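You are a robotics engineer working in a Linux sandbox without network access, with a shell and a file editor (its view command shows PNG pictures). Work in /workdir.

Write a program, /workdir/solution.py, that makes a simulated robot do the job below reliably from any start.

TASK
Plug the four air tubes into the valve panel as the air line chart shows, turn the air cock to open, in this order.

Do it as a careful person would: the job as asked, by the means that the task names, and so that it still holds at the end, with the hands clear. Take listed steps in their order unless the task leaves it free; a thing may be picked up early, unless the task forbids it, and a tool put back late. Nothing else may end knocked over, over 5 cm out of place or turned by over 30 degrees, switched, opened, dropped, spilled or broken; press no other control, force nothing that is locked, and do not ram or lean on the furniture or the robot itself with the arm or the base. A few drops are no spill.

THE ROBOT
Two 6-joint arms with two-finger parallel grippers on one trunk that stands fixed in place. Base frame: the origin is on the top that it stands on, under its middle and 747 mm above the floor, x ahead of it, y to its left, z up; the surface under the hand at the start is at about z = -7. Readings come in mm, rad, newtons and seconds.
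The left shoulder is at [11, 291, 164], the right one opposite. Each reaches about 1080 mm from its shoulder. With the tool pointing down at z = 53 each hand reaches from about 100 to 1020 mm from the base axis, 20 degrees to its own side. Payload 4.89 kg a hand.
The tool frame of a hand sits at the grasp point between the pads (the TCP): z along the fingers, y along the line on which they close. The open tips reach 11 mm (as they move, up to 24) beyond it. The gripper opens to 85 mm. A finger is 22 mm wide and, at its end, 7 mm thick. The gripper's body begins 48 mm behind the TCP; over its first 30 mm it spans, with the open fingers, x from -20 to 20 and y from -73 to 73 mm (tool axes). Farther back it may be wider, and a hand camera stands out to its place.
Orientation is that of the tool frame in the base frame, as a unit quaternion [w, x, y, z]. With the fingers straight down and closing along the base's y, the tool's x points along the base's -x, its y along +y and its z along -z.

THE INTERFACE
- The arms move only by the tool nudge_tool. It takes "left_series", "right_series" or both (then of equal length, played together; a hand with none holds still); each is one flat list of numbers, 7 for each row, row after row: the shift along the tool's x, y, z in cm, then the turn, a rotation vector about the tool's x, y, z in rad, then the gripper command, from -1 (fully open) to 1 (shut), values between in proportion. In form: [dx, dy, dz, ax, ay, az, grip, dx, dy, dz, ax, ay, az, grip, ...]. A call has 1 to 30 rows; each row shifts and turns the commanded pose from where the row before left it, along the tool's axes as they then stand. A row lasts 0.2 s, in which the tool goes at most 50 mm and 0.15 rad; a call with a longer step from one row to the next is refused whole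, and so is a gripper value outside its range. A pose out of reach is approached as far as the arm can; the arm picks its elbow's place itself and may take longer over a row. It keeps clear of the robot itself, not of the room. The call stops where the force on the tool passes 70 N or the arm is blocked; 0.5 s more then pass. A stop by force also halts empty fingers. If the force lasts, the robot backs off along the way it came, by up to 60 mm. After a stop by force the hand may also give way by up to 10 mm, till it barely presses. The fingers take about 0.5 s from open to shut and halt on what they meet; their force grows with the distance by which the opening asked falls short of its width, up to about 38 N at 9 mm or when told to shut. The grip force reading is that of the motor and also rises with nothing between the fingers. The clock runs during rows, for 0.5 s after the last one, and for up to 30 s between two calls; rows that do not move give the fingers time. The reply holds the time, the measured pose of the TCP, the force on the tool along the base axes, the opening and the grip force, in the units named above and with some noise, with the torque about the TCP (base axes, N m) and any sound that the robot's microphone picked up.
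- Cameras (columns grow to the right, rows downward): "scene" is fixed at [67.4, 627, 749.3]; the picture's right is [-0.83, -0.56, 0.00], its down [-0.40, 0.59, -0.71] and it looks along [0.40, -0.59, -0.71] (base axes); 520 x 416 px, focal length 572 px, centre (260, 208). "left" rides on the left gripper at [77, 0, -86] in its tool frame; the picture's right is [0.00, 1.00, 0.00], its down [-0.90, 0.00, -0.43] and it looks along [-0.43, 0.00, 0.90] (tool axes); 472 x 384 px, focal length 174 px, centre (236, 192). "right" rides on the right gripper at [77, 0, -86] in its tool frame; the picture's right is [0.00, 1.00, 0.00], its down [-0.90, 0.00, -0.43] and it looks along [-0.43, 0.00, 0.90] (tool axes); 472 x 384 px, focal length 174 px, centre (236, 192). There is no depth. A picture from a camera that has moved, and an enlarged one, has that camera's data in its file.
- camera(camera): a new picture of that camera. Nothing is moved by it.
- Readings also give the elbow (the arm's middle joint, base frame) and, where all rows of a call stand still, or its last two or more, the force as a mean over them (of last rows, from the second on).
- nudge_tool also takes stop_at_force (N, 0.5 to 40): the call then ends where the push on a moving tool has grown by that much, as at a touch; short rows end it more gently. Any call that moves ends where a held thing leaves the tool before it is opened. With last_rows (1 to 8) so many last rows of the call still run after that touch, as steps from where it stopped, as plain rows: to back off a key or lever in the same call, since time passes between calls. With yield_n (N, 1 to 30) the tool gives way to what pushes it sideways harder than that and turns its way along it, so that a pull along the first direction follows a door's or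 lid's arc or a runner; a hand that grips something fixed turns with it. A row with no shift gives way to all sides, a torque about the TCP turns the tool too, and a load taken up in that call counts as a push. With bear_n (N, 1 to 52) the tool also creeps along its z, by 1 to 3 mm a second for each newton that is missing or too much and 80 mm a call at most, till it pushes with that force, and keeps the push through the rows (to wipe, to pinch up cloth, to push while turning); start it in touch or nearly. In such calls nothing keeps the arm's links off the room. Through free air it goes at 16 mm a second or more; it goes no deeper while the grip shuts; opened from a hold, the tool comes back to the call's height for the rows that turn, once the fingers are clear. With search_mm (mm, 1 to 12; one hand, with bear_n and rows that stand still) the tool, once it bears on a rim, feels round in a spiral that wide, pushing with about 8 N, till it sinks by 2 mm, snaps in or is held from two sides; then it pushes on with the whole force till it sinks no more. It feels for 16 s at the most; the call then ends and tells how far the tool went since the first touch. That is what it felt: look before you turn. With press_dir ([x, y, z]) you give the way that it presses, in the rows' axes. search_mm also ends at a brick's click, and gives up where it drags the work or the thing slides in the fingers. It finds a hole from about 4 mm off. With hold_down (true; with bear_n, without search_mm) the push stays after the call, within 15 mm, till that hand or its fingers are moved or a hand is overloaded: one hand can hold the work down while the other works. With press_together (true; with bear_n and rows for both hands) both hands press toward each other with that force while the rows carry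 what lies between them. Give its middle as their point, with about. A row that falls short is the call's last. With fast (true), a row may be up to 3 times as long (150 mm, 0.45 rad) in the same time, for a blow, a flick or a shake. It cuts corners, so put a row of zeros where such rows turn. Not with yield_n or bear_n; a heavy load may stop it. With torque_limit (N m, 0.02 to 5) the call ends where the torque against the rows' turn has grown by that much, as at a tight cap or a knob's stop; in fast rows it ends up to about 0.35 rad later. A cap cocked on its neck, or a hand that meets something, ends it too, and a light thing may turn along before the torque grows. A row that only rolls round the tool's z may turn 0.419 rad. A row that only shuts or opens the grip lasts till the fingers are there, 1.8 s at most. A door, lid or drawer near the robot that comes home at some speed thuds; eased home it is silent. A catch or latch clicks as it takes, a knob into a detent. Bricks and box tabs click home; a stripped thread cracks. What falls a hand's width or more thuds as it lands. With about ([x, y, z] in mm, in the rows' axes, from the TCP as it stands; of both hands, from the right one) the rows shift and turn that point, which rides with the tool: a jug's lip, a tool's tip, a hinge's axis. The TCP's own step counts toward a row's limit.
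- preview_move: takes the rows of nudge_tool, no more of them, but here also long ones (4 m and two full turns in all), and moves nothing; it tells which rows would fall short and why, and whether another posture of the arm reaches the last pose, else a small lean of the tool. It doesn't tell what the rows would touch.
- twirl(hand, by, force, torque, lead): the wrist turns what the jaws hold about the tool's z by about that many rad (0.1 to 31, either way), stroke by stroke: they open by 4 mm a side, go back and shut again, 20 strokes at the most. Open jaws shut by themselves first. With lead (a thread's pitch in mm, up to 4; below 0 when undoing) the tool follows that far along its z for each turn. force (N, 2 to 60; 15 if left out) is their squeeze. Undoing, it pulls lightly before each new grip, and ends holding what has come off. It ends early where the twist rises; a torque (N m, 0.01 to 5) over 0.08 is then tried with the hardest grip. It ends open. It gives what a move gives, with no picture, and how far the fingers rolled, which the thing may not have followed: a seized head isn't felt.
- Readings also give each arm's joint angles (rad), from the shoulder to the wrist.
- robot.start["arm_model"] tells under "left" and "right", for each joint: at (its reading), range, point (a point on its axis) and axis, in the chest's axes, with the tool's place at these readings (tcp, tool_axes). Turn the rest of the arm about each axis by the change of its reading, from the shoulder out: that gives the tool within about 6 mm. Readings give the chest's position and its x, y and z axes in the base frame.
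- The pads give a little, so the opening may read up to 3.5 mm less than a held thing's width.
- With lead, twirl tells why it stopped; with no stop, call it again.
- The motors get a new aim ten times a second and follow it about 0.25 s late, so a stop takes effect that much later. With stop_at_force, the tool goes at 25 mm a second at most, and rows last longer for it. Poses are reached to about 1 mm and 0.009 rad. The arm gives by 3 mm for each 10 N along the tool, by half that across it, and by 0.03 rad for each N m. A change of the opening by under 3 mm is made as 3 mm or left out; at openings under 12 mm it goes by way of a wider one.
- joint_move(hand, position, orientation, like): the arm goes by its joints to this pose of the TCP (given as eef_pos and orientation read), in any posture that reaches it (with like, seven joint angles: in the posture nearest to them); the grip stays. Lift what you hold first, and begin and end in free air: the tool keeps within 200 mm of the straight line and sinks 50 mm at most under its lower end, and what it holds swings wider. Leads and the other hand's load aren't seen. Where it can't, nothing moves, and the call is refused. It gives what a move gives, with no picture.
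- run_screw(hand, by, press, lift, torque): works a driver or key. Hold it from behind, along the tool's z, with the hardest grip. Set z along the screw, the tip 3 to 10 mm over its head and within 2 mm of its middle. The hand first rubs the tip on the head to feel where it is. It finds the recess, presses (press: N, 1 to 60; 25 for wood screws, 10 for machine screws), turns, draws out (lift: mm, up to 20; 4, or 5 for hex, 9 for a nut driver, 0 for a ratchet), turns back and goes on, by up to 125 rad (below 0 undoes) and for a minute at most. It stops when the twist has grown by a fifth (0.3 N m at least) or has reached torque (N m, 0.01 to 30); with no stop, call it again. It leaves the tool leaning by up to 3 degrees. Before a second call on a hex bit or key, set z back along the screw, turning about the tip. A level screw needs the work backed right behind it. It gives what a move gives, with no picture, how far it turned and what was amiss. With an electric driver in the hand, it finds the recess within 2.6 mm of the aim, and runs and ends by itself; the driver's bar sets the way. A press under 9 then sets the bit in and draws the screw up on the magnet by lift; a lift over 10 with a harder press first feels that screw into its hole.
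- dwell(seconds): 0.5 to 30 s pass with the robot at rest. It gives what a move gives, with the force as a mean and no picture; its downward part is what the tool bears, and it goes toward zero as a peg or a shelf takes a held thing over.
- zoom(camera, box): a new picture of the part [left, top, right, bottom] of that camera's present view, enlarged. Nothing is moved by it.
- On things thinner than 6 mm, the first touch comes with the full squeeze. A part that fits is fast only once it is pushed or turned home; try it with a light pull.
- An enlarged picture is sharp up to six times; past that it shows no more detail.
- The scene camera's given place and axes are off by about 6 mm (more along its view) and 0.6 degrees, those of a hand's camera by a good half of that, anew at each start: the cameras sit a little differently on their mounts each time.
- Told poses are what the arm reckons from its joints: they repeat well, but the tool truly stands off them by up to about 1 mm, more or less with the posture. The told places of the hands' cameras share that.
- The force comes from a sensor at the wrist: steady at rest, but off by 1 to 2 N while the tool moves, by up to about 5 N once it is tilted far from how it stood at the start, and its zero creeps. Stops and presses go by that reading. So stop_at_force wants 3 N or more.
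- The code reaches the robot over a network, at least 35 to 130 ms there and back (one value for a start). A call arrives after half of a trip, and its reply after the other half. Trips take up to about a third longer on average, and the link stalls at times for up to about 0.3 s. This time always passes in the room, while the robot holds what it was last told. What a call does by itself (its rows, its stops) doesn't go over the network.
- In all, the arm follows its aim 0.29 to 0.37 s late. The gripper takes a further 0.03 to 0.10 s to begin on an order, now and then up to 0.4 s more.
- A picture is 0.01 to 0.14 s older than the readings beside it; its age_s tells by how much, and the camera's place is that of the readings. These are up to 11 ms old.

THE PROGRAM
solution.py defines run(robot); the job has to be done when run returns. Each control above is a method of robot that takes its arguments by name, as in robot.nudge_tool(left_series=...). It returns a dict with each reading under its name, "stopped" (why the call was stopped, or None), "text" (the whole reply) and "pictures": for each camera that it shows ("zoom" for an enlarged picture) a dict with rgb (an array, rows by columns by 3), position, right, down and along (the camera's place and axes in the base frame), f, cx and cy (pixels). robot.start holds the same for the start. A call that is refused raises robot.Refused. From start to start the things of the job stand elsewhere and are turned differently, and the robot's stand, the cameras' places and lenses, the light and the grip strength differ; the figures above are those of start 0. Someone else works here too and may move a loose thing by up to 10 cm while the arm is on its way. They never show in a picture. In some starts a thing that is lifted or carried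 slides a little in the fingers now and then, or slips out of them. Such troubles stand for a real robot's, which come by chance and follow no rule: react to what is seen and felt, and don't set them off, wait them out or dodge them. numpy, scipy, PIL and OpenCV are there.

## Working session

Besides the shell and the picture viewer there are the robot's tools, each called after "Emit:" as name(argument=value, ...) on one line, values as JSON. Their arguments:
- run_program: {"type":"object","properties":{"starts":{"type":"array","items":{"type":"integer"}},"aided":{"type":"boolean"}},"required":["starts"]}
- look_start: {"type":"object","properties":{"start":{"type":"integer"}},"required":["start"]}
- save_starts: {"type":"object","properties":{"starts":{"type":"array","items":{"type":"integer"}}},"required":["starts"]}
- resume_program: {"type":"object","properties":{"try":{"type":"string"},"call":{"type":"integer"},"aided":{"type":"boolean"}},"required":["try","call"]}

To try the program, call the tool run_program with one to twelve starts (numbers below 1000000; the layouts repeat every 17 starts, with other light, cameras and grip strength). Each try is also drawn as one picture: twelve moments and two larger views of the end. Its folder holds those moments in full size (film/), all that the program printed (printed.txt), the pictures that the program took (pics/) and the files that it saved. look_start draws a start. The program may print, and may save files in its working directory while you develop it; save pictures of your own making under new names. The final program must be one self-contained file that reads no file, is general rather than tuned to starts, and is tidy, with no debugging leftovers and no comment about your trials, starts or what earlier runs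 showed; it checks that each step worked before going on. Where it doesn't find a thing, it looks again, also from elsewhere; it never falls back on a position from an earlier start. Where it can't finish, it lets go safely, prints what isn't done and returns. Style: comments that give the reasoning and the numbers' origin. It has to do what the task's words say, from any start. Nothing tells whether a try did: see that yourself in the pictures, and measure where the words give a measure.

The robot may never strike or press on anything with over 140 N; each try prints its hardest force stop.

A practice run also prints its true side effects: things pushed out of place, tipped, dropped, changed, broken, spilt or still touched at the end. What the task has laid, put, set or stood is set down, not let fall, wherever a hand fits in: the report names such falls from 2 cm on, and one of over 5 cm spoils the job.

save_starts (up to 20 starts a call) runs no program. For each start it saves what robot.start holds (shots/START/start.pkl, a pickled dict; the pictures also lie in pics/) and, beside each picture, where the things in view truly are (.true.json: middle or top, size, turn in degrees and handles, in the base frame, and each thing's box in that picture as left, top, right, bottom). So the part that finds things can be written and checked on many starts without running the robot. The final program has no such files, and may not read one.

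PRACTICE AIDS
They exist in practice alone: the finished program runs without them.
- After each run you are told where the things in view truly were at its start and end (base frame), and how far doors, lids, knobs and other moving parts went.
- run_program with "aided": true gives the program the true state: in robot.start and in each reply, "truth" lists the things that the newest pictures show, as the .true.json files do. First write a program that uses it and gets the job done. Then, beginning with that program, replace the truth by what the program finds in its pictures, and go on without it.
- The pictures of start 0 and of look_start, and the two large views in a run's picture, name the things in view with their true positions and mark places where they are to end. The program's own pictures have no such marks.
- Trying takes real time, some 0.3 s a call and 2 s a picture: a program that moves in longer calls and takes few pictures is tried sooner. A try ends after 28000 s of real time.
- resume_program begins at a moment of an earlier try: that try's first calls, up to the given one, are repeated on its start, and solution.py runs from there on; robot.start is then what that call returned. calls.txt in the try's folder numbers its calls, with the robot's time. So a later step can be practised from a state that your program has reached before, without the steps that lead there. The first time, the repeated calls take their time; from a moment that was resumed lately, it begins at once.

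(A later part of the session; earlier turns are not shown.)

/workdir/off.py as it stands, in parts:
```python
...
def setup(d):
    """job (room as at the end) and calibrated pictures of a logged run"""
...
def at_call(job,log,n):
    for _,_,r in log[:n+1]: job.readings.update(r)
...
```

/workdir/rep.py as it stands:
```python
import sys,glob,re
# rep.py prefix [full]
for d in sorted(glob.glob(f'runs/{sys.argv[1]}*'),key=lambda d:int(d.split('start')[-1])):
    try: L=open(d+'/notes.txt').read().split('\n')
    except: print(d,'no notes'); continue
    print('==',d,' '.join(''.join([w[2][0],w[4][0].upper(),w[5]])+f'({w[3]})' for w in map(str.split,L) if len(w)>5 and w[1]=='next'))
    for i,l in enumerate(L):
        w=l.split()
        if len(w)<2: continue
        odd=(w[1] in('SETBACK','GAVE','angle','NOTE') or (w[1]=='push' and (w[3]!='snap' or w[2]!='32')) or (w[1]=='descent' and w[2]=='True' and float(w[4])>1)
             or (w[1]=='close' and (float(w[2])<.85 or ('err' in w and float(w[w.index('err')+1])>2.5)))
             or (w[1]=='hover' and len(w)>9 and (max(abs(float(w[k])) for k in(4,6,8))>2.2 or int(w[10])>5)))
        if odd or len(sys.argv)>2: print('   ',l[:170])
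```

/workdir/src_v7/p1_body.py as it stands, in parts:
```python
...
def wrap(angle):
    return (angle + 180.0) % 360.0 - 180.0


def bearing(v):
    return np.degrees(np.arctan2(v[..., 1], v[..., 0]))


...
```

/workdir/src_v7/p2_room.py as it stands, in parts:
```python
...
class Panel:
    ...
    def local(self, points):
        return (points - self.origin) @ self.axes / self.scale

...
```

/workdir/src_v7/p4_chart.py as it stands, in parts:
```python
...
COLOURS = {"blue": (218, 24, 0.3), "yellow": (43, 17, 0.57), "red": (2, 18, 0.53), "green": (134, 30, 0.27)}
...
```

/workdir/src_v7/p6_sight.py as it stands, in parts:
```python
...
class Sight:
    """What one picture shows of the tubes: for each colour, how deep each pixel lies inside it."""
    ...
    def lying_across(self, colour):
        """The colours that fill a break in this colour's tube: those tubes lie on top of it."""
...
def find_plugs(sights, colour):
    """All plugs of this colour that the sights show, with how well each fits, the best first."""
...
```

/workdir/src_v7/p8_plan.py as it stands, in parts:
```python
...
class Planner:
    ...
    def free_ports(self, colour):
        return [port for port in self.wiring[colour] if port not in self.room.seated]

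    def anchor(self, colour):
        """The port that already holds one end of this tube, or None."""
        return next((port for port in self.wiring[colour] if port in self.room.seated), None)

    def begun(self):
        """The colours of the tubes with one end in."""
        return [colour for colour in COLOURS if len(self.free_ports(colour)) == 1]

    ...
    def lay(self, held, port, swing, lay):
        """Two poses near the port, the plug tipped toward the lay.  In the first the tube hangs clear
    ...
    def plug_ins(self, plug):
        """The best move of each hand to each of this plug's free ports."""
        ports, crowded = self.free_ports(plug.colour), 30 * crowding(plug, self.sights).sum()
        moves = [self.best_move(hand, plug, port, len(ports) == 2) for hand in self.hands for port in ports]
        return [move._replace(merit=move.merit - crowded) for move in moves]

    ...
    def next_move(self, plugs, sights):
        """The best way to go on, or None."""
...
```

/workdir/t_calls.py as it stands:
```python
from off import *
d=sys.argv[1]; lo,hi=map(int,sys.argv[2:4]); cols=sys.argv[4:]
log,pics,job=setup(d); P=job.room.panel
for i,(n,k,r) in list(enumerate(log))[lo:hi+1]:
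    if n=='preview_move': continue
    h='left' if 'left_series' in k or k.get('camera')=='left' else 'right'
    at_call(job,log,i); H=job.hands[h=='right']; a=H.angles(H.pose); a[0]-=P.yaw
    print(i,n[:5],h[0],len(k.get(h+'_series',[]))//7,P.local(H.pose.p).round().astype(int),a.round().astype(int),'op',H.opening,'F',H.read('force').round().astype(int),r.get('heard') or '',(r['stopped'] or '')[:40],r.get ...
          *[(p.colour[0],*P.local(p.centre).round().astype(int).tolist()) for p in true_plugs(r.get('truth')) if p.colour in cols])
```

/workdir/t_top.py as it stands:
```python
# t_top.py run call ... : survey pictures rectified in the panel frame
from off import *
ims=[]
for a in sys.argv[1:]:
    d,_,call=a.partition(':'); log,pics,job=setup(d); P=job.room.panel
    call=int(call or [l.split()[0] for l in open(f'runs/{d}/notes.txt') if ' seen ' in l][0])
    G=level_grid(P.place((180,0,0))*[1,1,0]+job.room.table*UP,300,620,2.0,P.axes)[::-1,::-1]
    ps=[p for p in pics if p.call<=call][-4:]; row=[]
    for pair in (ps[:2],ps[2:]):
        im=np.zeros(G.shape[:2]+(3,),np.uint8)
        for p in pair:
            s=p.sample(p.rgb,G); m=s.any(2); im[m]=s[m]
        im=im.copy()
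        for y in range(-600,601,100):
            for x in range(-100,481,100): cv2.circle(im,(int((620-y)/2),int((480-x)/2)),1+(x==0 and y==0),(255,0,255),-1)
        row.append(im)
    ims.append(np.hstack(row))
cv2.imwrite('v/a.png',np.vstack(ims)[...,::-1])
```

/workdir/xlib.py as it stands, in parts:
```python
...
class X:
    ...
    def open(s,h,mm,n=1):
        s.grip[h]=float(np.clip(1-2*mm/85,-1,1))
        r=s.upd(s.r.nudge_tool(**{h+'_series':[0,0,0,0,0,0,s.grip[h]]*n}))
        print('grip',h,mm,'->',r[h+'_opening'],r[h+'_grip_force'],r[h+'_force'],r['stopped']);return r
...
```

Emit:
resume_program(try="037_start1029", call=290)

```text
start 1029: the program ran to its end; ended at 515 s after 22 calls; force stops 0; side effects: none; picture: runs/042_start1029/film.png
truly, at the start (base frame, mm): blue air tube middle [393.0, -70.0, -4.0]; blue air plug middle [327.0, 102.0, -2.0], turned -121.0 degrees; blue air plug middle [387.0, -264.0, -2.0], turned -24.0 degrees; yellow air tube middle [336.0, 40.0, -5.0]; yellow air plug middle [334.0, 242.0, -3.0], turned -173.0 degrees; yellow air plug middle [315.0, -161.0, -3.0], turned -6.0 degrees; red air tube middle [377.0, 149.0, -5.0]; red air plug middle [310.0, 338.0, -3.0], turned -154.0 degrees; red air plug middle [411.0, -50.0, -3.0], turned 5.0 degrees; green air tube middle [424.0, 55.0, -5.0]; green air plug middle [424.0, 256.0, -3.0], turned -9.0 degrees; green air plug middle [468.0, -140.0, -3.0], turned -160.0 degrees; air cock middle [264.0, -253.0, 37.0], turned to 0.0 degrees (shut 0.0, open 90.0); air line chart middle [575.0, 117.0, 125.0], turned -76.0 degrees
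truly, at the end (base frame, mm): blue air tube middle [228.0, -36.0, 102.0]; blue air plug middle [181.0, 81.0, 52.0], turned 146.0 degrees; blue air plug middle [226.0, -88.0, 52.0], turned 91.0 degrees; yellow air tube middle [173.0, 141.0, 153.0]; yellow air plug middle [188.0, 46.0, 52.0], turned 150.0 degrees; yellow air plug middle [166.0, 222.0, 53.0], turned 3.0 degrees; red air tube middle [244.0, -97.0, 133.0]; red air plug middle [240.0, -161.0, 52.0], turned -141.0 degrees; red air plug middle [195.0, 10.0, 52.0], turned 34.0 degrees; green air tube middle [212.0, 81.0, 144.0]; green air plug middle [202.0, -25.0, 52.0], turned 148.0 degrees; green air plug middle [180.0, 148.0, 52.0], turned -39.0 degrees; air cock middle [264.0, -253.0, 37.0], turned to 0.0 degrees (shut 0.0, open 90.0); air line chart middle [575.0, 117.0, 125.0], turned -76.0 degrees
truly, parts that move: air cock turns from 0 (shut) to 90 (open) degrees: 0 at the start, 0 to 0 on the way, 0 at the end
real time 46 cpu 1
```

```bash
cd /workdir && python rep.py 037_start1031 full | cut -c1-170 | head -120
```

```text
== runs/037_start1031 bRC(-3) bL1(0) yR2(-23) yL2(-33) yL2(-43) gL4(-7) gLB(-1) rLD(-3) rL3(0) yL2(-42) yR2(-55) yLA(-29)
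    16 ports 4 4 0.01 0.0 1.014
    19 ports 8 8 0.02 0.01 0.99
    22 ports 12 12 0.06 0.02 0.999
    25 ports 14 14 0.06 0.02 1.014
    28 ports 18 18 0.22 0.11 1.015
    33 ports 22 22 0.25 0.1 1.018
    36 ports 26 26 0.3 0.15 1.018
    39 ports 30 30 0.49 0.24 1.018
    42 ports 32 32 0.49 0.23 1.017
    45 ports 36 36 0.62 0.27 1.018
    58 seen [('b', 133, -139, 1), ('y', 189, -306, 8), ('y', 212, 74, 7), ('r', 216, -197, 1), ('r', 148, 187, 3), ('g', 176, -139, 7)]
    58 next blue -3 right C swing 45.0 lay -20.0 slant 45 
    64 close 0.96 [ 1.2  0.5 -0.3] [0. 0.] 
    66 descent True True -1.9
    78 hover 
    79 push 32 snap [0.2, 0.9, -13.7] 16.1 -0.3 0.3 1 ): it sank and bears a
    90 seen [('b', 181, -351, 25)]
    90 next blue 0 left 1 swing 15.0 lay None slant 45 landed r 295 b -54 (lay -20.0) nose -26 tilt 25 z 11
    98 close 0.95 [ 1.4  0.2 -1.7] [0. 0.] 
    100 descent False False 0.9
    106 hover 
    107 push 32 snap [-0.4, -1.0, -11.0] 16.9 -1.0 1.2 1 : it sank and bears ag
    118 seen [('y', 188, -308, -1), ('y', 211, 73, 6), ('r', 215, -199, -2), ('r', 147, 185, -2), ('g', 175, -141, 3), ('g', 190, 248, -6)]
    118 next yellow -23 right 2 swing -45.0 lay 30.0 slant 30 
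    126 close 0.99 [1.  1.6 0. ] [0. 0.] 
    129 descent True True -1.4
    141 hover 
    142 push 32 snap [0.4, -0.5, -10.6] 13.7 0.2 0.0 1 ): it sank and bears a
    153 seen []
    153 SETBACK no loose plug was found where a hand can take it
    157 seen []
    157 SETBACK no loose plug was found where a hand can take it
    165 seen [('y', 145, 294, 40)]
    165 SETBACK no loose plug was found where a hand can take it
    193 seen [('y', 219, 197, -5), ('y', 127, -173, -6), ('r', 215, -199, -9), ('r', 147, 185, -1), ('g', 177, -142, -2), ('g', 195, 248, -11)]
    193 next yellow -33 left 2 swing 35.0 lay -30.0 slant 53 
    199 close 1.0 [2.9 1.2 0. ] [0. 0.] 
    201 descent True True -2.0
    213 hover 
    214 push 32 snap [-0.1, 0.9, -12.9] 14.5 -0.1 0.4 2 : it sank and bears ag
    225 seen []
    225 SETBACK no loose plug was found where a hand can take it
    233 seen []
    233 SETBACK no loose plug was found where a hand can take it
    241 seen []
    241 SETBACK no loose plug was found where a hand can take it
    267 seen [('y', 217, 193, 9), ('y', 78, -152, -6), ('r', 215, -199, -13), ('r', 147, 185, -2), ('g', 179, -142, 0), ('g', 191, 248, -9)]
    267 next yellow -43 left 2 swing 35.0 lay -30.0 slant 53 
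    273 close 0.93 [ 0.3  1.7 -1.5] [0. 0.] 
    276 descent True True -2.0
    288 hover 
    289 push 32 None [2.5, 0.6, -12.7] 8.0 1.1 0.6 2 : it sank and bears ag
    290 push 50 None None 9.0 -0.6 0.9 3 
    294 push 52 None None 20.7 1.3 0.5 1 
    295 SETBACK the yellow plug did not click into port 2
    316 seen [('y', 217, 181, -1), ('y', 214, -188, -15), ('r', 201, -202, -3), ('g', 182, -140, 5), ('g', 192, 248, -10)]
    316 next green -7 left 4 swing 35.0 lay -40.0 slant 45 
    322 close 1.0 [ 2.  -0.3 -0.9] [0. 0.] 
    325 descent True True -2.1
    336 hover 
    337 push 32 snap [0.6, 2.1, -12.1] 13.6 0.5 -0.8 3 : it sank and bears ag
    348 seen [('g', 106, -326, 30)]
    348 next green -1 left B swing -5.0 lay None slant 45 landed r 297 b -69 (lay -40.0) nose -50 tilt 30 z 15
    355 close 0.97 [ 2.   1.3 -2.7] [0. 0.] 
    357 descent False False -0.0
    362 hover 
    363 push 32 snap [0.4, 0.6, -10.1] 15.3 1.1 -0.2 1 : it sank and bears ag
    374 seen [('y', 217, 180, 12), ('y', 215, -191, -12), ('r', 201, -203, -8), ('r', 147, 185, -10)]
    374 next red -3 left D swing 35.0 lay -40.0 slant 53 
    380 close 1.0 [ 3.3 -0.   0. ] [0. 0.] 
    382 descent True True -2.0
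    394 hover 
    395 push 32 snap [0.8, 2.5, -17.7] 16.8 -0.7 0.1 4 : it sank and bears ag
    406 seen [('r', 62, -480, 29)]
    406 next red 0 left 3 swing 15.0 lay None slant 45 landed r 300 b -80 (lay -40.0) nose -57 tilt 29 z 14
    413 close 0.97 [ 1.8  2.6 -0.3] [0. 0.] 
    415 descent False False 0.0
    421 hover 
    422 push 32 snap [1.1, 1.6, -11.5] 13.1 0.2 0.3 2 : it sank and bears ag
    433 seen [('y', 215, -190, -5), ('y', 217, 181, 13)]
    433 next yellow -42 left 2 swing 35.0 lay -30.0 slant 53 
    439 close 0.99 [ 2.2  1.4 -0.8] [0. 0.] 
    441 descent True True -2.2
    453 hover 
    454 push 32 snap [0.3, 0.4, -10.3] 11.5 0.5 0.8 1 : it sank and bears ag
    465 seen []
    465 SETBACK no loose plug was found where a hand can take it
    473 seen [('y', 46, 42, 37)]
    473 SETBACK no loose plug was found where a hand can take it
    481 seen [('y', 13, 51, 57)]
    481 SETBACK no loose plug was found where a hand can take it
    507 seen [('y', 215, 193, 11), ('y', 103, -138, -2)]
    507 next yellow -55 right 2 swing -35.0 lay 30.0 slant 45 
    515 close 0.98 [ 1.8  2.  -0.1] [0. 0.] 
    517 descent True True -1.9
    529 hover 
    530 push 32 snap [0.8, -0.4, -11.9] 14.3 0.5 -0.4 2 ): it sank and bears a
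    541 seen [('y', 45, 295, 43)]
    541 next yellow -29 left A swing -25.0 lay None slant 53 landed r 285 b 81 (lay 30.0) nose 115 tilt 43 z 21
    549 close 1.0 [ -1.6   0.3 -11.1] [0. 0.] 
    549 SETBACK no room for the left hand at the yellow plug
    559 seen [('y', -52, 69, 53)]
    559 SETBACK no loose plug was found where a hand can take it
    567 seen [('y', 44, 298, -1)]
    567 SETBACK no loose plug was found where a hand can take it
    574 SETBACK the left hand did not arrive: stopped in row 7 (left hand): the held thing left the tool; the commanded pose is now the measured one
    583 seen []
    583 SETBACK no loose plug was found where a hand can take it
    591 seen [('y', 51, 273, 3)]
    591 SETBACK no loose plug was found where a hand can take it
    599 seen [('y', 52, 272, 15)]
    599 SETBACK no loose plug was found where a hand can take it
    607 seen []
    607 SETBACK no loose plug was found where a hand can take it
    615 seen [('y', 51, 274, 7)]
    615 SETBACK no loose plug was found where a hand can take it
```

```bash
cd /workdir && cat runs/042_start1029/notes.txt | cut -c1-200; cat > t_land2.py <<'EOF'
import glob,sys,numpy as np
rows=[]
for d in sorted(sum((glob.glob(f'runs/{a}_start*') for a in sys.argv[1:]),[])):
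    last=None
    for w in map(str.split,open(d+'/notes.txt')):
        if w[1]!='next': continue
        if 'landed' in w and last:
            i=w.index('landed'); sw=float(last[7]); lay=float(last[9]); s=np.sign(lay-sw)
            rows.append((int(d.split('start')[-1])%17,s,abs(lay-sw),abs(sw),float(w[i+2]),s*(float(w[i+4])-sw),float(last[11]),float(w[w.index('tilt')+1]),last[4]=='left','byrg'.index(last[2][0])))
        last=w if w[9]!='None' else None
R=np.array(rows); ok=R[:,5]>60; print(len(R),(~ok).sum()); R=R[ok]
print('r',np.percentile(R[:,4],[0,2,10,25,50,75,90,98,100]))
for s in(1,-1):
  for a in(55,65,75):
    for sw in (25,35,45,55):
      m=(R[:,1]==s)&(R[:,2]==a)&(R[:,3]==sw)
      if m.sum(): print(s,a,sw,m.sum(),'fall',R[m,5].mean().round(),R[m,5].std().round(),'r',R[m,4].mean().round(),R[m,4].std().round())
for sl in np.unique(R[:,6]):
    m=R[:,6]==sl; print('slant',sl,m.sum(),R[m,5].mean().round(),R[m,5].std().round(),R[m,4].mean().round())
for c in range(4):
    m=R[:,9]==c; print('byrg'[c],m.sum(),R[m,4].mean().round(),R[m,4].std().round())
EOF
python t_land2.py 030 031 032 034 037
```

```text
1 NOTE held back 10 1 1 14.0
16 check {'D': 0.13, '3': 1.0, 'C': 1.0, '1': 1.0, '2': 0.99, 'A': 0.99, 'B': 1.0, '4': 1.0}
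16 NOTE unseen D
247 4
r [141.   234.   263.2  285.   297.   303.   310.   325.16 337.  ]
1 55 45 2 fall 90.0 4.0 r 304.0 12.0
1 65 35 108 fall 94.0 9.0 r 298.0 11.0
1 65 45 36 fall 93.0 12.0 r 292.0 38.0
1 65 55 2 fall 104.0 10.0 r 283.0 26.0
1 75 35 7 fall 100.0 10.0 r 298.0 18.0
1 75 45 2 fall 103.0 0.0 r 311.0 1.0
-1 65 25 3 fall 80.0 5.0 r 272.0 11.0
-1 65 35 52 fall 90.0 7.0 r 282.0 21.0
-1 65 45 12 fall 98.0 10.0 r 294.0 15.0
-1 75 35 18 fall 96.0 6.0 r 276.0 18.0
-1 75 45 1 fall 94.0 0.0 r 285.0 0.0
slant 22.0 2 111.0 17.0 296.0
slant 30.0 6 92.0 12.0 304.0
slant 37.0 7 87.0 10.0 277.0
slant 45.0 219 93.0 9.0 291.0
slant 53.0 9 99.0 10.0 298.0
b 61 291.0 18.0
y 63 301.0 15.0
r 59 280.0 17.0
g 60 294.0 30.0
```

```bash
cd /workdir && cat > t_m.py <<'EOF'
# t_m.py run call 'seated' : merits of all moves at a survey
from off import *
import time
np.set_printoptions(linewidth=200,suppress=True)
d,call=sys.argv[1],int(sys.argv[2]); log,pics,job=setup(d); room=job.room; P=room.panel; pl=job.planner
for w in map(str.split,open(f'runs/{d}/notes.txt')):
    if w[1]=='next': port,col=w[5],w[2]
    if w[1]=='push' and w[3]=='snap' and int(w[0])<=call: room.seated[port]=col
for p in sys.argv[3:]: room.seated.pop(p)
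at_call(job,log,call); S=[Sight(p,room) for p in [p for p in pics if p.call<=call][-4:]]
plugs=[p for c in pl.begun() or COLOURS for p,_ in find_plugs(S,c)[:len(pl.free_ports(c))]]
t=time.time(); m=pl.next_move(plugs,S); print('time',round(time.time()-t,1),m and (m.plug.colour,m.hand.name,m.port,m.swing,m.lay,round(m.merit)))
loose={c for c in COLOURS if not pl.anchor(c)}
for p in plugs:
    print(p.colour,P.local(p.centre).round(),round(wrap(bearing(p.nose)-P.yaw)),loose&set().union(*(s.lying_across(p.colour) for s in S)),[(m.hand.name[0]+m.port,round(m.merit),m.swing.item(),m.lay and m.lay.item()) for m in pl.plug_ins(p) if m.port])
for k,v in pl.known.items():
    if isinstance(k,str): print(k,v.round().astype(int))
EOF
python t_m.py 037_start1031 118; python t_m.py 037_start1031 58; cat src/p5_plug.py
```

```text
time 6.4 ('yellow', 'right', '2', np.float64(-45.0), np.float64(30.0), -23)
yellow [ 188. -308.  -45.] -78 set() [('r2', -23, -45.0, 30.0)]
yellow [211.  73. -45.] 72 set() [('l2', -24, 35.0, -30.0), ('r2', -29, -45.0, 30.0)]
red [ 215. -199.  -45.] -75 {'green', 'yellow'} [('r3', -10, -45.0, 20.0), ('rD', -4, 45.0, -30.0)]
red [147. 185. -45.] 93 {'green', 'yellow'} [('l3', -9, 35.0, -30.0), ('lD', -3, 35.0, -40.0)]
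green [ 175. -141.  -44.] -100 {'yellow'} [('lB', -59, 5.0, -60.0), ('l4', -23, 35.0, -40.0), ('rB', -54, -55.0, np.float64(0.0)), ('r4', -21, -45.0, 20.0)]
green [190. 248. -45.] 95 {'yellow'} [('lB', -45, 5.0, -60.0), ('l4', -10, 35.0, -40.0)]
A [-43 -34 -23 -13  -7  -5  -6  -9 -16 -26 -36 -43 -43 -41 -39 -41 -45 -48 -50 -50 -50 -50 -50 -50 -50]
2 [-47 -42 -33 -23 -16 -13 -13 -14 -18 -24 -33 -40 -42 -39 -31 -23 -17 -15 -17 -20 -23 -24 -24 -25 -30]
3 [-41 -35 -26 -16  -9  -5  -4  -5 -10 -18 -28 -35 -37 -33 -25 -16  -9  -7  -6  -8 -11 -17 -23 -28 -34]
D [-19  -9  -3  -1   0   0   0   0  -1  -3  -9 -19 -30 -37 -35 -27 -17  -9  -6  -5  -6 -11 -19 -30 -39]
B [-43 -35 -24 -14  -8  -6  -6  -9 -16 -27 -37 -44 -47 -44 -38 -30 -25 -27 -35 -43 -47 -48 -45 -41 -39]
4 [-35 -28 -20 -13  -9  -7  -7  -8 -12 -19 -29 -37 -39 -35 -26 -17  -9  -5  -5  -7 -11 -17 -27 -36 -42]
time 7.1 ('blue', 'right', 'C', np.float64(45.0), np.float64(-20.0), -3)
blue [ 133. -139.  -45.] -89 set() [('l1', -40, 15.0, -50.0), ('lC', -13, 25.0, -50.0), ('r1', -19, -55.0, 10.0), ('rC', -3, 45.0, -20.0)]
yellow [ 189. -306.  -45.] -79 set() [('r2', -17, -55.0, 10.0)]
yellow [212.  74. -44.] 72 set() [('l2', -22, 35.0, -30.0), ('r2', -23, -55.0, 10.0)]
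red [ 216. -197.  -45.] -75 {'green', 'yellow'} [('r3', -9, -45.0, 20.0), ('rD', 0, 35.0, -30.0)]
red [148. 187. -45.] 93 {'green', 'yellow'} [('l3', -8, 45.0, -20.0), ('lD', -3, 35.0, -40.0)]
green [ 176. -139.  -45.] -100 {'yellow'} [('lB', -58, 5.0, -60.0), ('l4', -21, 35.0, -40.0), ('rB', -46, -65.0, np.float64(0.0)), ('r4', -20, -45.0, 20.0)]
1 [-45 -37 -26 -16 -10  -7  -6  -7 -10 -16 -25 -32 -34 -31 -24 -16 -12 -14 -21 -32 -40 -40 -35 -30 -30]
C [-22 -13  -7  -4  -2  -2  -2  -4  -9 -19 -31 -41 -46 -44 -37 -27 -17 -11  -8  -7  -8 -12 -20 -30 -39]
A [-44 -35 -25 -16 -10  -7  -6  -9 -16 -26 -36 -43 -43 -41 -39 -41 -45 -48 -50 -50 -50 -50 -50 -50 -50]
2 [-47 -42 -33 -23 -15 -12 -12 -14 -17 -24 -33 -40 -42 -39 -31 -23 -17 -14 -14 -17 -21 -23 -24 -25 -30]
3 [-41 -35 -26 -16  -9  -5  -4  -5  -9 -18 -28 -35 -37 -33 -25 -16 -10  -7  -7  -8 -12 -19 -25 -29 -34]
D [-19  -9  -3  -1   0   0   0   0  -1  -3  -9 -19 -30 -37 -35 -27 -16  -9  -5  -5  -7 -13 -21 -31 -40]
B [-44 -36 -26 -17 -11  -7  -6  -9 -16 -27 -37 -44 -47 -44 -38 -30 -25 -27 -35 -43 -47 -48 -45 -41 -39]
4 [-34 -27 -19 -12  -8  -6  -6  -7 -12 -19 -29 -37 -39 -35 -26 -17  -9  -5  -5  -7 -11 -19 -28 -36 -43]


# --------------------------------------------------------------------------- plugs

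PICK_GAP = 18.5     # 2.5 mm to spare on each side of a plug, and narrow between other tubes
FREE_GAP = 21.0     # enough to let go of a plug, and clear of the next port's
PAD_CORNER = np.array([-PAD_HALF_WIDTH, 0, tip_reach(13)])     # the lowest, as the hand leans to pick
SLANTS = (45, 37, 53, 30, 22)   # of the hand from the upright, over a plug that lies flat


def lowest_fingertip(pose):
    corners = list(itertools.product((-PAD_HALF_WIDTH, PAD_HALF_WIDTH),
                                     np.array([-1, 1]) * (PICK_GAP / 2 + PAD_THICKNESS), [PAD_CORNER[2]]))
    return pose.p[2] + np.min(corners @ pose.R[2])


class Plug(namedtuple("Plug", "colour centre nose")):
    """A plug: the middle of its coloured body, and the way its metal nipple points."""

    RADIUS, HALF, NIPPLE = 6.65, 11.2, 12.0
    # Points of its coloured outline, as (along the axis, aside, toward the rim's bulge): the body's
    # sides and front rim, then the collar behind it (radius 5, to -16) and the tube (radius 3).
    OUTLINE = np.array([(along, side * aside, out) for side in (-1, 1) for along, aside, out in (
        (-8, 6.65, 0), (-4, 6.65, 0), (0, 6.65, 0), (3, 6.65, 0), (6, 6.65, 0), (9, 6.65, 0),
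        (11.2, 5.2, 4.1), (11.2, 4.0, 5.3), (11.2, 2.5, 6.2), (11.2, 0.8, 6.6),
        (-10.5, 5.9, -3.1), (-14, 5, 0), (-15.9, 4.1, -2.9), (-20, 3, 0), (-24, 3, 0), (-28, 3, 0), (-32, 3, 0))])

    @property
    def tip(self):
        return self.centre + (self.HALF + self.NIPPLE) * self.nose

    @property
    def tilt(self):
        return np.degrees(np.arcsin(-self.nose[2]))

    def grips(self, floor, slants=SLANTS):
        """Tool poses that hold it, the best first, and how much too high the floor keeps each.
        A pad's corner reaches just past the plug's underside, and so far behind its middle
        that the fingers end 3 mm short of the port's collet."""
        poses, raised = [], []
        for spin, slant in itertools.product((0, 20, -20, 40, -40, 65, -65), slants):
            R = turn(self.nose, spin) @ attitude(bearing(self.nose) + 180, slant - self.tilt)
            back = np.interp(slant, (22, 30, 37, 45, 53), (12.4, 11, 8.6, 4.5, 1.5))
            p = self.centre - back * self.nose + 6.5 * np.cross(self.nose, R[:, 1]) - R @ PAD_CORNER
            sunk = max(floor + 0.7 - lowest_fingertip(Pose(p, R)), 0)
            # Only a plug that stands up off the floor can be taken from aside.
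            if spin == 0 or sunk < 1:
                poses.append(Pose(p + sunk * UP, R))
                raised.append(sunk)
        return stacked(poses), np.array(raised)

    def way_out(self, R):
        """The way by which fingers with these axes come and go: the steepest that passes
        the plug on both sides, unless that runs along the tube."""
        up = unit(UP - R[..., 2, 1, None] * R[..., 1])
        return np.where((up + R[..., 2]) @ self.nose[:, None] > 0, up, -R[..., 2])

    def in_tool(self, pose):
        return Plug(self.colour, (self.centre - pose.p) @ pose.R, self.nose @ pose.R)

    def in_room(self, pose):
        return Plug(self.colour, pose.p + pose.R @ self.centre, pose.R @ self.nose)

    def moved(self, grip, place):
        """The pose that takes the plug, held with this grip, to that place by a level turn."""
        about = turn(UP, bearing(place.nose) - bearing(self.nose))
        return Pose(place.centre + (grip.p - self.centre) @ about.T, about @ grip.R)

    def carried(self, tip, yaw, tilt=90.0):
        """For a plug given in the tool's frame: the pose that has its tip at this point, nose down by `tilt`."""
        R = attitude(yaw, np.degrees(np.arctan2(self.nose[2], self.nose[0])) - tilt)
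        return Pose(tip - R @ self.tip, R)
```

```bash
cd /workdir && python t_calls.py 037_start1031 166 218 | cut -c1-120; cat mont.py; python t_top.py 037_start1031:193 037_start1031:433
```

```text
167 nudge r 14 [  52 -465  468] [-31   0   0] op 85.3 F [0 1 0]   266.8
169 nudge l 26 [37  9 45] [-195  -45    0] op 21.6 F [1 1 2]   272.9
170 nudge l 6 [19 13 25] [-195  -45    0] op 21.6 F [1 1 2]   274.8
171 nudge l 1 [19 13 25] [-195  -45    0] op 14.0 F [ 2 -1  3]   276.4
172 nudge l 16 [17 14 55] [-195  -45    0] op 14.0 F [1 1 1] pop  280.3
174 nudge l 10 [ 92  -7 420] [-195  -45    0] op 14.0 F [0 1 1]   283.2
176 nudge l 16 [220  43 458] [-90   0   0] op 14.0 F [0 0 0]   287.3
178 nudge l 4 [220  42 331] [-90   0   0] op 14.0 F [0 0 1]   289.0
180 nudge l 1 [220  42 331] [-90   0   0] op 14.0 F [0 0 1]   290.1
182 nudge l 18 [220 187  21] [-90  45   0] op 14.0 F [-1  1 -1]   294.6
183 nudge l 10 [220 186 -26] [-90  45   0] op 14.0 F [-1  1 -1]   297.4
184 nudge l 1 [220 186 -26] [-90  45   0] op 22.4 F [-1  1 -1]   298.5
185 nudge l 3 [220 186  33] [-90  45   0] op 22.4 F [-1  1 -2]   299.8
187 nudge l 14 [190 108 320] [ 0 -4  0] op 85.3 F [0 0 0]   303.6
188 zoom l 0 [190 108 320] [ 0 -4  0] op 85.3 F [0 0 0]   None
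189 zoom l 0 [190 108 320] [ 0 -4  0] op 85.3 F [0 0 0]   None
191 nudge l 7 [ 278 -110  283] [ 0 11  0] op 85.3 F [0 0 1]   306.1
192 zoom l 0 [ 278 -110  283] [ 0 11  0] op 85.3 F [0 0 1]   None
193 zoom l 0 [ 278 -110  283] [ 0 11  0] op 85.3 F [0 0 1]   None
195 nudge l 16 [285 163 101] [-110    0  -27] op 85.3 F [0 0 2]   317.5
196 zoom l 0 [285 163 101] [-110    0  -27] op 85.3 F [0 0 2]   None
198 nudge l 12 [222 183  -5] [-80  59   0] op 18.3 F [-1  1 -1]   321.0
199 zoom l 0 [222 183  -5] [-80  59   0] op 18.3 F [-1  1 -1]   None
200 nudge l 3 [224 184 -11] [-80  50   0] op 18.3 F [-1  1  0]   322.6
201 nudge l 11 [224 184 -30] [-81  50   0] op 18.3 F [-1  1  0]  stopped in row 11 (left hand): the force 325.6
202 nudge l 1 [224 184 -29] [-81  50   0] op 18.3 F [-1  1 -1]   326.5
203 nudge l 1 [224 184 -29] [-81  50   0] op 14.0 F [-1  1 -1]   327.7
204 nudge l 4 [224 184  21] [-81  50   0] op 14.0 F [-1  1 -1]   329.2
206 nudge l 9 [249  39 330] [-81   8   0] op 14.0 F [0 0 0]   331.9
208 nudge l 16 [123 -37 279] [-149  -52  -29] op 14.0 F [2 1 3]   336.0
209 nudge l 8 [123 -36  84] [-149  -52  -29] op 14.0 F [1 1 3]   338.4
211 nudge l 5 [77 72 66] [-145  -37    0] op 14.0 F [2 0 3]   340.2
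212 nudge l 7 [13 26 44] [-145  -37    0] op 14.0 F [2 1 3]   342.4
213 nudge l 1 [13 27 43] [-145  -37    0] op 14.0 F [2 1 3]   343.3
214 nudge l 3 [14 27 22] [-145  -39    0] op 13.6 F [2 1 4] snap stopped in row 3 (left hand): it sank an 349.1
215 nudge l 1 [14 27 22] [-145  -39    0] op 20.4 F [4 0 2]   350.2
216 nudge l 11 [41 47 65] [-145  -39    0] op 20.4 F [1 0 2]   353.2
217 nudge l 24 [161  46  66] [-145  -39    0] op 20.4 F [1 0 2]   358.7
import pickle,numpy as np,cv2
for part,ss in enumerate([range(0,6),range(6,12),range(12,17)]):
    rows=[]
    for s in ss:
        S=pickle.load(open(f'shots/{s}/start.pkl','rb'))
        ims=[S['pictures'][c]['rgb'] for c in ('scene','left')]
        ims=[cv2.resize(i,(int(i.shape[1]*384/i.shape[0]),384)) for i in ims]
        r=np.hstack(ims).copy(); cv2.putText(r,str(s),(5,25),0,1,(255,0,255),2)
        rows.append(r)
    while len(rows)<6: rows.append(rows[0]*0)
    im=np.vstack([np.hstack(rows[i:i+2]) for i in (0,2,4)])
    cv2.imwrite(f'v/m{part}.png',im[:,:,::-1])
```

View /workdir/v/a.png

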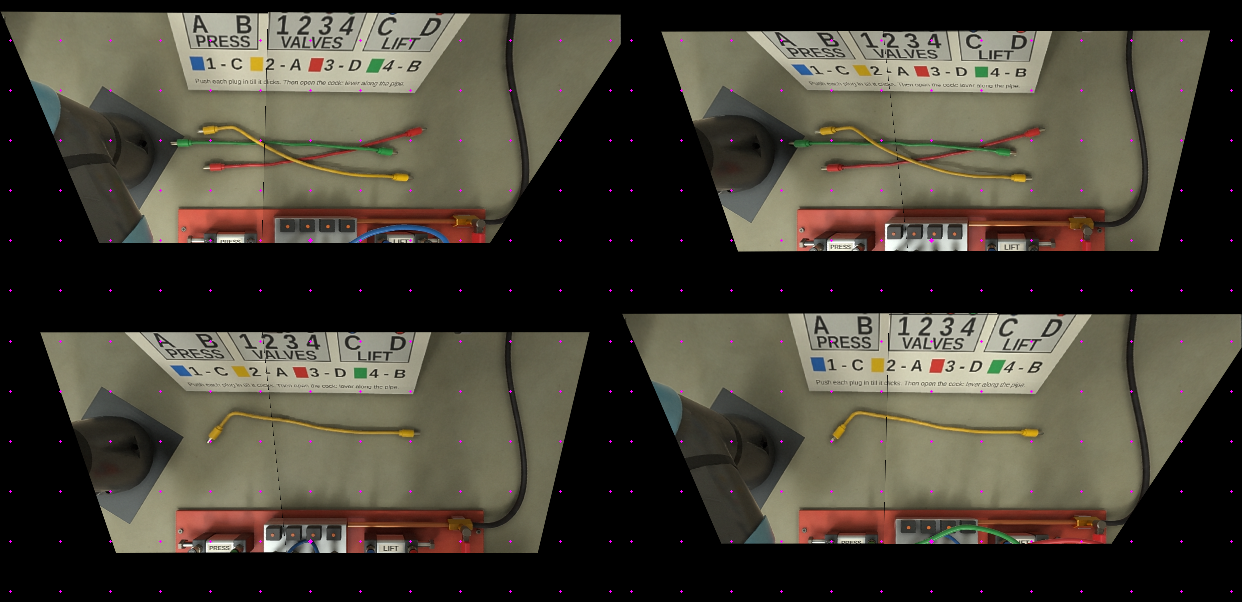

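```bash
cd /workdir && cat src/p6_sight.py
```

```text
# --------------------------------------------------------------------------- finding plugs

class Sight:
    """What one picture shows of the tubes: for each colour, how deep each pixel lies inside it."""

    def __init__(self, picture, room):
        self.picture, self.room = picture, room
        # The chart's drawing and the seated plugs have the tubes' colours too, the cock and its pipe two of them.
        free = picture.unhidden() & ~picture.shade(
            [room.chart.on_face([-0.5, 0.5, 0.5, -0.5], [0.09, 0.09, 1, 1])]
            + [room.panel.ports[port] + list(itertools.product((-8, 8), (-8, 8), (0, 28))) for port in room.seated])
        self.clear = dict.fromkeys(COLOURS, free)
        self.clear["red"] = self.clear["yellow"] = free & ~picture.shade(room.panel.solids(Panel.SUPPLY, 1.5))
        self.maps = {colour: m * self.clear[colour] for colour, m in colour_maps(picture).items()}
        # The plate's orange lies between red and yellow, 5 to 13 degrees of hue from red.
        hue, plate = wrap(hue_and_saturation(picture.rgb)[0]), picture.shade(room.panel.solids([Panel.PLATE, *Panel.FITTINGS], 1.5))
        if plate.any():
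            hue -= np.median(np.append(hue[plate & (plate_orange(picture.rgb) > 0.5)], 15))
            self.maps["red"][plate] *= ramp(hue[plate], -3, -5.5)
            self.maps["yellow"][plate] *= ramp(hue[plate], 12, 18)
        self.outlines, self.others = {}, {}
        self.mm = (picture.at[2] - room.table) / max(-picture.axes[2, 2], 0.5) / picture.f    # a pixel, on the table

    def outline(self, colour):
        """Two layers: the signed distance (pixels) into the colour, and 1 where an edge of it would show."""
        if colour not in self.outlines:
            fine = cv2.resize(self.maps[colour], None, fx=2, fy=2, interpolation=cv2.INTER_LINEAR) > 0.5
            # Highlights leave streaks without colour, some 2 mm wide.
            size = int(5 / self.mm) | 1
            fine = cv2.morphologyEx(fine.astype(np.uint8), cv2.MORPH_CLOSE,
                                    cv2.getStructuringElement(cv2.MORPH_ELLIPSE, (size, size)))
            holes, _ = ndimage.label(fine == 0)
            fine[(np.bincount(holes.ravel()) < 20 * size ** 2)[holes]] = 1
            inside, outside = (cv2.distanceTransform(m, cv2.DIST_L2, cv2.DIST_MASK_PRECISE) for m in (fine, 1 - fine))
            depth = cv2.resize(np.clip(inside - outside, -200, 200) / 2, None, fx=0.5, fy=0.5,
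                               interpolation=cv2.INTER_AREA)
            others = np.max([m for name, m in self.maps.items() if name != colour], 0) > 0.5
            known = ndimage.binary_erosion(self.clear[colour] & ~others, iterations=2)
            self.outlines[colour] = np.dstack([depth, known]).astype(np.float32)
        return self.outlines[colour]

    def lumps(self, colour):
        """Pixels amid patches of the colour as thick as a plug.  A tube is half as thick."""
        depth = self.outline(colour)[..., 0] * self.mm
        found = peaks(cv2.GaussianBlur(np.maximum(depth, 0), (0, 0), 3 / self.mm), 2.7, int(16 / self.mm) | 1)
        return [at[::-1] for at in found if 4.2 < depth[tuple(at)] < 12][:8]

    def lying_across(self, colour):
        """The colours that fill a break in this colour's tube: those tubes lie on top of it."""
        labels, _ = ndimage.label(self.maps[colour] > 0.5, np.ones((3, 3)))
        areas = np.bincount(labels.ravel())[1:] * self.mm ** 2
        pieces = [np.argwhere(labels == k + 1) for k in np.argsort(-areas)[:6] if areas[k] > 50]
        across = set()
        for a, b in itertools.combinations(pieces, 2):
            apart, nearest = cKDTree(a).query(b)
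            if apart.min() * self.mm < 60:
                line = np.linspace(a[nearest[apart.argmin()]], b[apart.argmin()], 12)[2:-2].round().astype(int)
                across |= {other for other, m in self.maps.items()
                           if other != colour and m[tuple(line.T)].mean() > 0.4}
        return across

    def clutter(self, points, colour):
        """1 where another tube or something black (the hose) shows at these points; nan where they are hidden."""
        if colour not in self.others:
            brightness = cv2.GaussianBlur(self.picture.rgb.max(2).astype(np.float32), (0, 0), 2 / self.mm)
            things = np.max([m for name, m in self.maps.items() if name != colour]
                            + [ramp(brightness / np.median(brightness), 0.36, 0.28)], 0)
            self.others[colour] = np.where(self.clear["blue"], things, np.nan).astype(np.float32)
        return self.picture.sample(self.others[colour], points, np.nan)

    def filled(self, plug):
        """The part of the plug's body that shows its colour.  The plug may be a stack of many."""
        centre, nose = plug.centre[..., None, :], plug.nose[..., None, :]
        across = unit(np.cross(nose, centre - self.picture.at))
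        along, aside = np.array(list(itertools.product((-8, -4, 0, 4, 8), (-4.5, 0, 4.5)))).T[..., None]
        depth = self.picture.sample(self.outline(plug.colour), centre + along * nose + aside * across)[..., 0]
        return (depth > 0).mean(-1)

    def misfit(self, plug):
        """For points on the plug's outline: how far (mm) they lie inside its colour, and their weights.
        The plug may be a stack of many."""
        centre, nose = plug.centre[..., None, :], plug.nose[..., None, :]
        view = centre - self.picture.at
        across = unit(np.cross(nose, view))
        facing = (unit(view) * nose).sum(-1, keepdims=True)
        # An end's rim is on the outline with the half that appears to bulge away from the body.
        bulge = np.cross(across, nose) * -np.sign(facing)
        along, aside, out = Plug.OUTLINE.T[..., None]
        depth, known = np.moveaxis(self.picture.sample(
            self.outline(plug.colour), centre + along * nose + aside * across + out * bulge), -1, 0)
        # Where the plug faces the camera, its nipple hides the middle of the front rim.
        behind_nipple = (facing < -0.15) & (along > 0) & (np.abs(aside) < 3.6)
        # Seen at a slant, the body covers the first of what is behind it.
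        covered = (aside ** 2 < 25.5) & (along < 0) & (
            (-Plug.HALF - along) * np.sqrt(1 - facing ** 2) < (Plug.RADIUS - np.abs(aside) / 2 + out) * np.abs(facing))
        pixels = self.picture.project(centre + across) - self.picture.project(centre)
        return depth / np.linalg.norm(pixels, axis=-1), known * ~(behind_nipple | covered)[..., 0]


def fit_plug(guess, sights, any_way=True):
    """The plug whose outline best fits these sights, starting from a guess; and how well it fits (0 to 1)."""
    lowest = sights[0].room.table + Plug.RADIUS

    def match(plug):
        good = shown = 0
        for sight in sights:
            depth, weight = sight.misfit(plug)
            # Blur and shade make an outline look up to a pixel thicker or thinner all round.
            thicker = (weight * np.clip(depth, -3, 3)).sum(-1, keepdims=True) / (weight.sum(-1, keepdims=True) + 1)
            good += (weight * ramp(np.abs(depth - np.clip(thicker, -sight.mm, sight.mm)), 2.6, 0.7)).sum(-1)
            shown += weight.sum(-1)
        # What is hidden counts neither way, but half an outline is too little to go by.  Seen
        # end on, a plug is a mere disc that fits any lump, so a steep one must fit better.
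        part = good / np.maximum(shown, len(Plug.OUTLINE))
        return part * np.max([sight.filled(plug) for sight in sights], 0) - 0.12 * plug.nose[..., 2] ** 2

    def unpack(x):
        return Plug(guess.colour, x[:3], unit(x[3:6]))

    def refine(start):
        weights = [sight.misfit(start)[1] for sight in sights]

        def residuals(x):
            # x[6]: how much thicker it looks than it is.  Short of a second view, it lies on the table.
            plug = unpack(x)
            return np.concatenate([w * (sight.misfit(plug)[0] - x[6]) for sight, w in zip(sights, weights)] + [[
                10 * (np.linalg.norm(x[3:6]) - 1), 2 * x[6], 0.03 * (x[2] - lowest), 0.5 * x[5]]])

        steps = np.diag([0.4] * 3 + [0.03] * 3 + [0.2])     # wide enough to ride over the pixels' steps
        return unpack(least_squares(
            residuals, [*start.centre, *start.nose, 0.0],
            lambda x: np.column_stack([(residuals(x + d) - residuals(x - d)) / (2 * d.sum()) for d in steps]),
            loss="cauchy", f_scale=1.0, x_scale=steps.diagonal(), max_nfev=15).x)

    starts = [guess]
    if any_way:
        noses = np.array([np.cos(tilt) * level(way) - np.sin(tilt) * UP for tilt in np.radians([0, 25, 50, 75, -25])
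                          for way in np.arange(0, 360, 15.0)])
        tries = Plug(guess.colour, np.concatenate([guess.centre + s * noses for s in (-3, 0, 3)]), np.tile(noses, (3, 1)))
        score = match(tries)
        if score.max() < 0.35:
            return guess, 0.0
        best = {*np.argsort(-score)[:2], np.argmax(score * (tries.nose[:, 2] == 0))}
        starts = [Plug(guess.colour, tries.centre[i], tries.nose[i]) for i in best]
    best = refine(max(map(refine, starts), key=match))
    # The depth is the least certain, and the plug cannot lie in the table.
    view = np.mean([sight.picture.at for sight in sights if sight.filled(best) > 0.5] or [sights[-1].picture.at], 0) - best.centre
    return best._replace(centre=best.centre + view / view[2] * max(lowest - best.centre[2], 0)), float(match(best))


def find_plugs(sights, colour):
    """All plugs of this colour that the sights show, with how well each fits, the best first."""
    table = sights[0].room.table
    rays = [(sight.picture.at, sight.picture.ray(pixel)) for sight in sights for pixel in sight.lumps(colour)]
    places = []
    for (a, u), (b, v) in itertools.combinations(rays, 2):
        if np.linalg.norm(a - b) > 30 and u @ v < 0.995:
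            s, t = np.linalg.lstsq(np.column_stack([u, -v]), b - a, rcond=None)[0]
            if np.linalg.norm(a + s * u - b - t * v) < 8 and -5 < a[2] + s * u[2] - table < 200:
                places.append((a + s * u + b + t * v) / 2)
    places += [a + u * (table + Plug.RADIUS - a[2]) / u[2] for a, u in rays]
    found = []
    for place in places:
        if all(np.linalg.norm(place - plug.centre) > 10 for plug, _ in found):
            plug, fit = fit_plug(Plug(colour, place, UP), sights)
            if fit > 0.74 and plug.centre[2] > table:
                found.append((plug, fit))
    found.sort(key=lambda f: -f[1])
    return [(plug, fit) for i, (plug, fit) in enumerate(found)
            if all(np.linalg.norm(plug.centre - better.centre) > 20 for better, _ in found[:i])]


def crowding(plug, sights):
    """How much of the table under the fingertips is taken by other things (0 to 1), right and left of the plug."""
    table = sights[0].room.table
    ahead = level(bearing(plug.nose))
    sides = np.array([level_grid(np.array([*plug.centre[:2], table + 4]) - 4 * ahead + side * 12 * np.cross(UP, ahead),
                                 6, 5, 1.0, turn(UP, bearing(ahead))) for side in (-1, 1)])
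    # What is low shows there from every side; what hangs above it does not.
    seen = np.fmin.reduce([sight.clutter(sides, plug.colour).mean((1, 2)) for sight in sights])
    # The fingers stay over the tubes if the plug is raised by as much as they are thick.
    raised = ramp(plug.centre[2] - table - Plug.RADIUS, 5, 9)
    return np.nan_to_num(seen) * (1 - 0.8 * raised)


def caught_at(colour, sights):
    """The corner of the chart (1: left, -1: right) that stands on this tube, or 0.  Such a tube
    runs up to the front edge and shows again behind the side edge, but not in front of the corner."""
    chart = sights[0].room.chart

    def shows(centre, half_deep, half_wide):
        points = level_grid(centre, half_deep, half_wide, 1.0, chart.axes)
        return any(sight.picture.sample(sight.maps[colour], points).sum() > 30 for sight in sights)    # mm2

    for side in (1, -1):
        corner, out, back = chart.on_face(side / 2, 0) + 3 * UP, chart.outward(side), chart.axes[:, 0]
        if (shows(corner - 50 * out - 7 * back, 12, 42) and shows(corner + 45 * out + 65 * back, 55, 45)
                and not shows(corner + 3 * out - 22 * back, 25, 7)):
            return side
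    return 0


def litter(plug, sights):
    """How much of the table within 25 mm of where a plug is to lie is taken by other things (0 to 1)."""
    around = level_grid(np.array([*plug.centre[:2], sights[0].room.table + 3]), 25, 25, 2.0)
    return np.nan_to_num(np.fmin.reduce([sight.clutter(around, plug.colour) for sight in sights])).mean()
```

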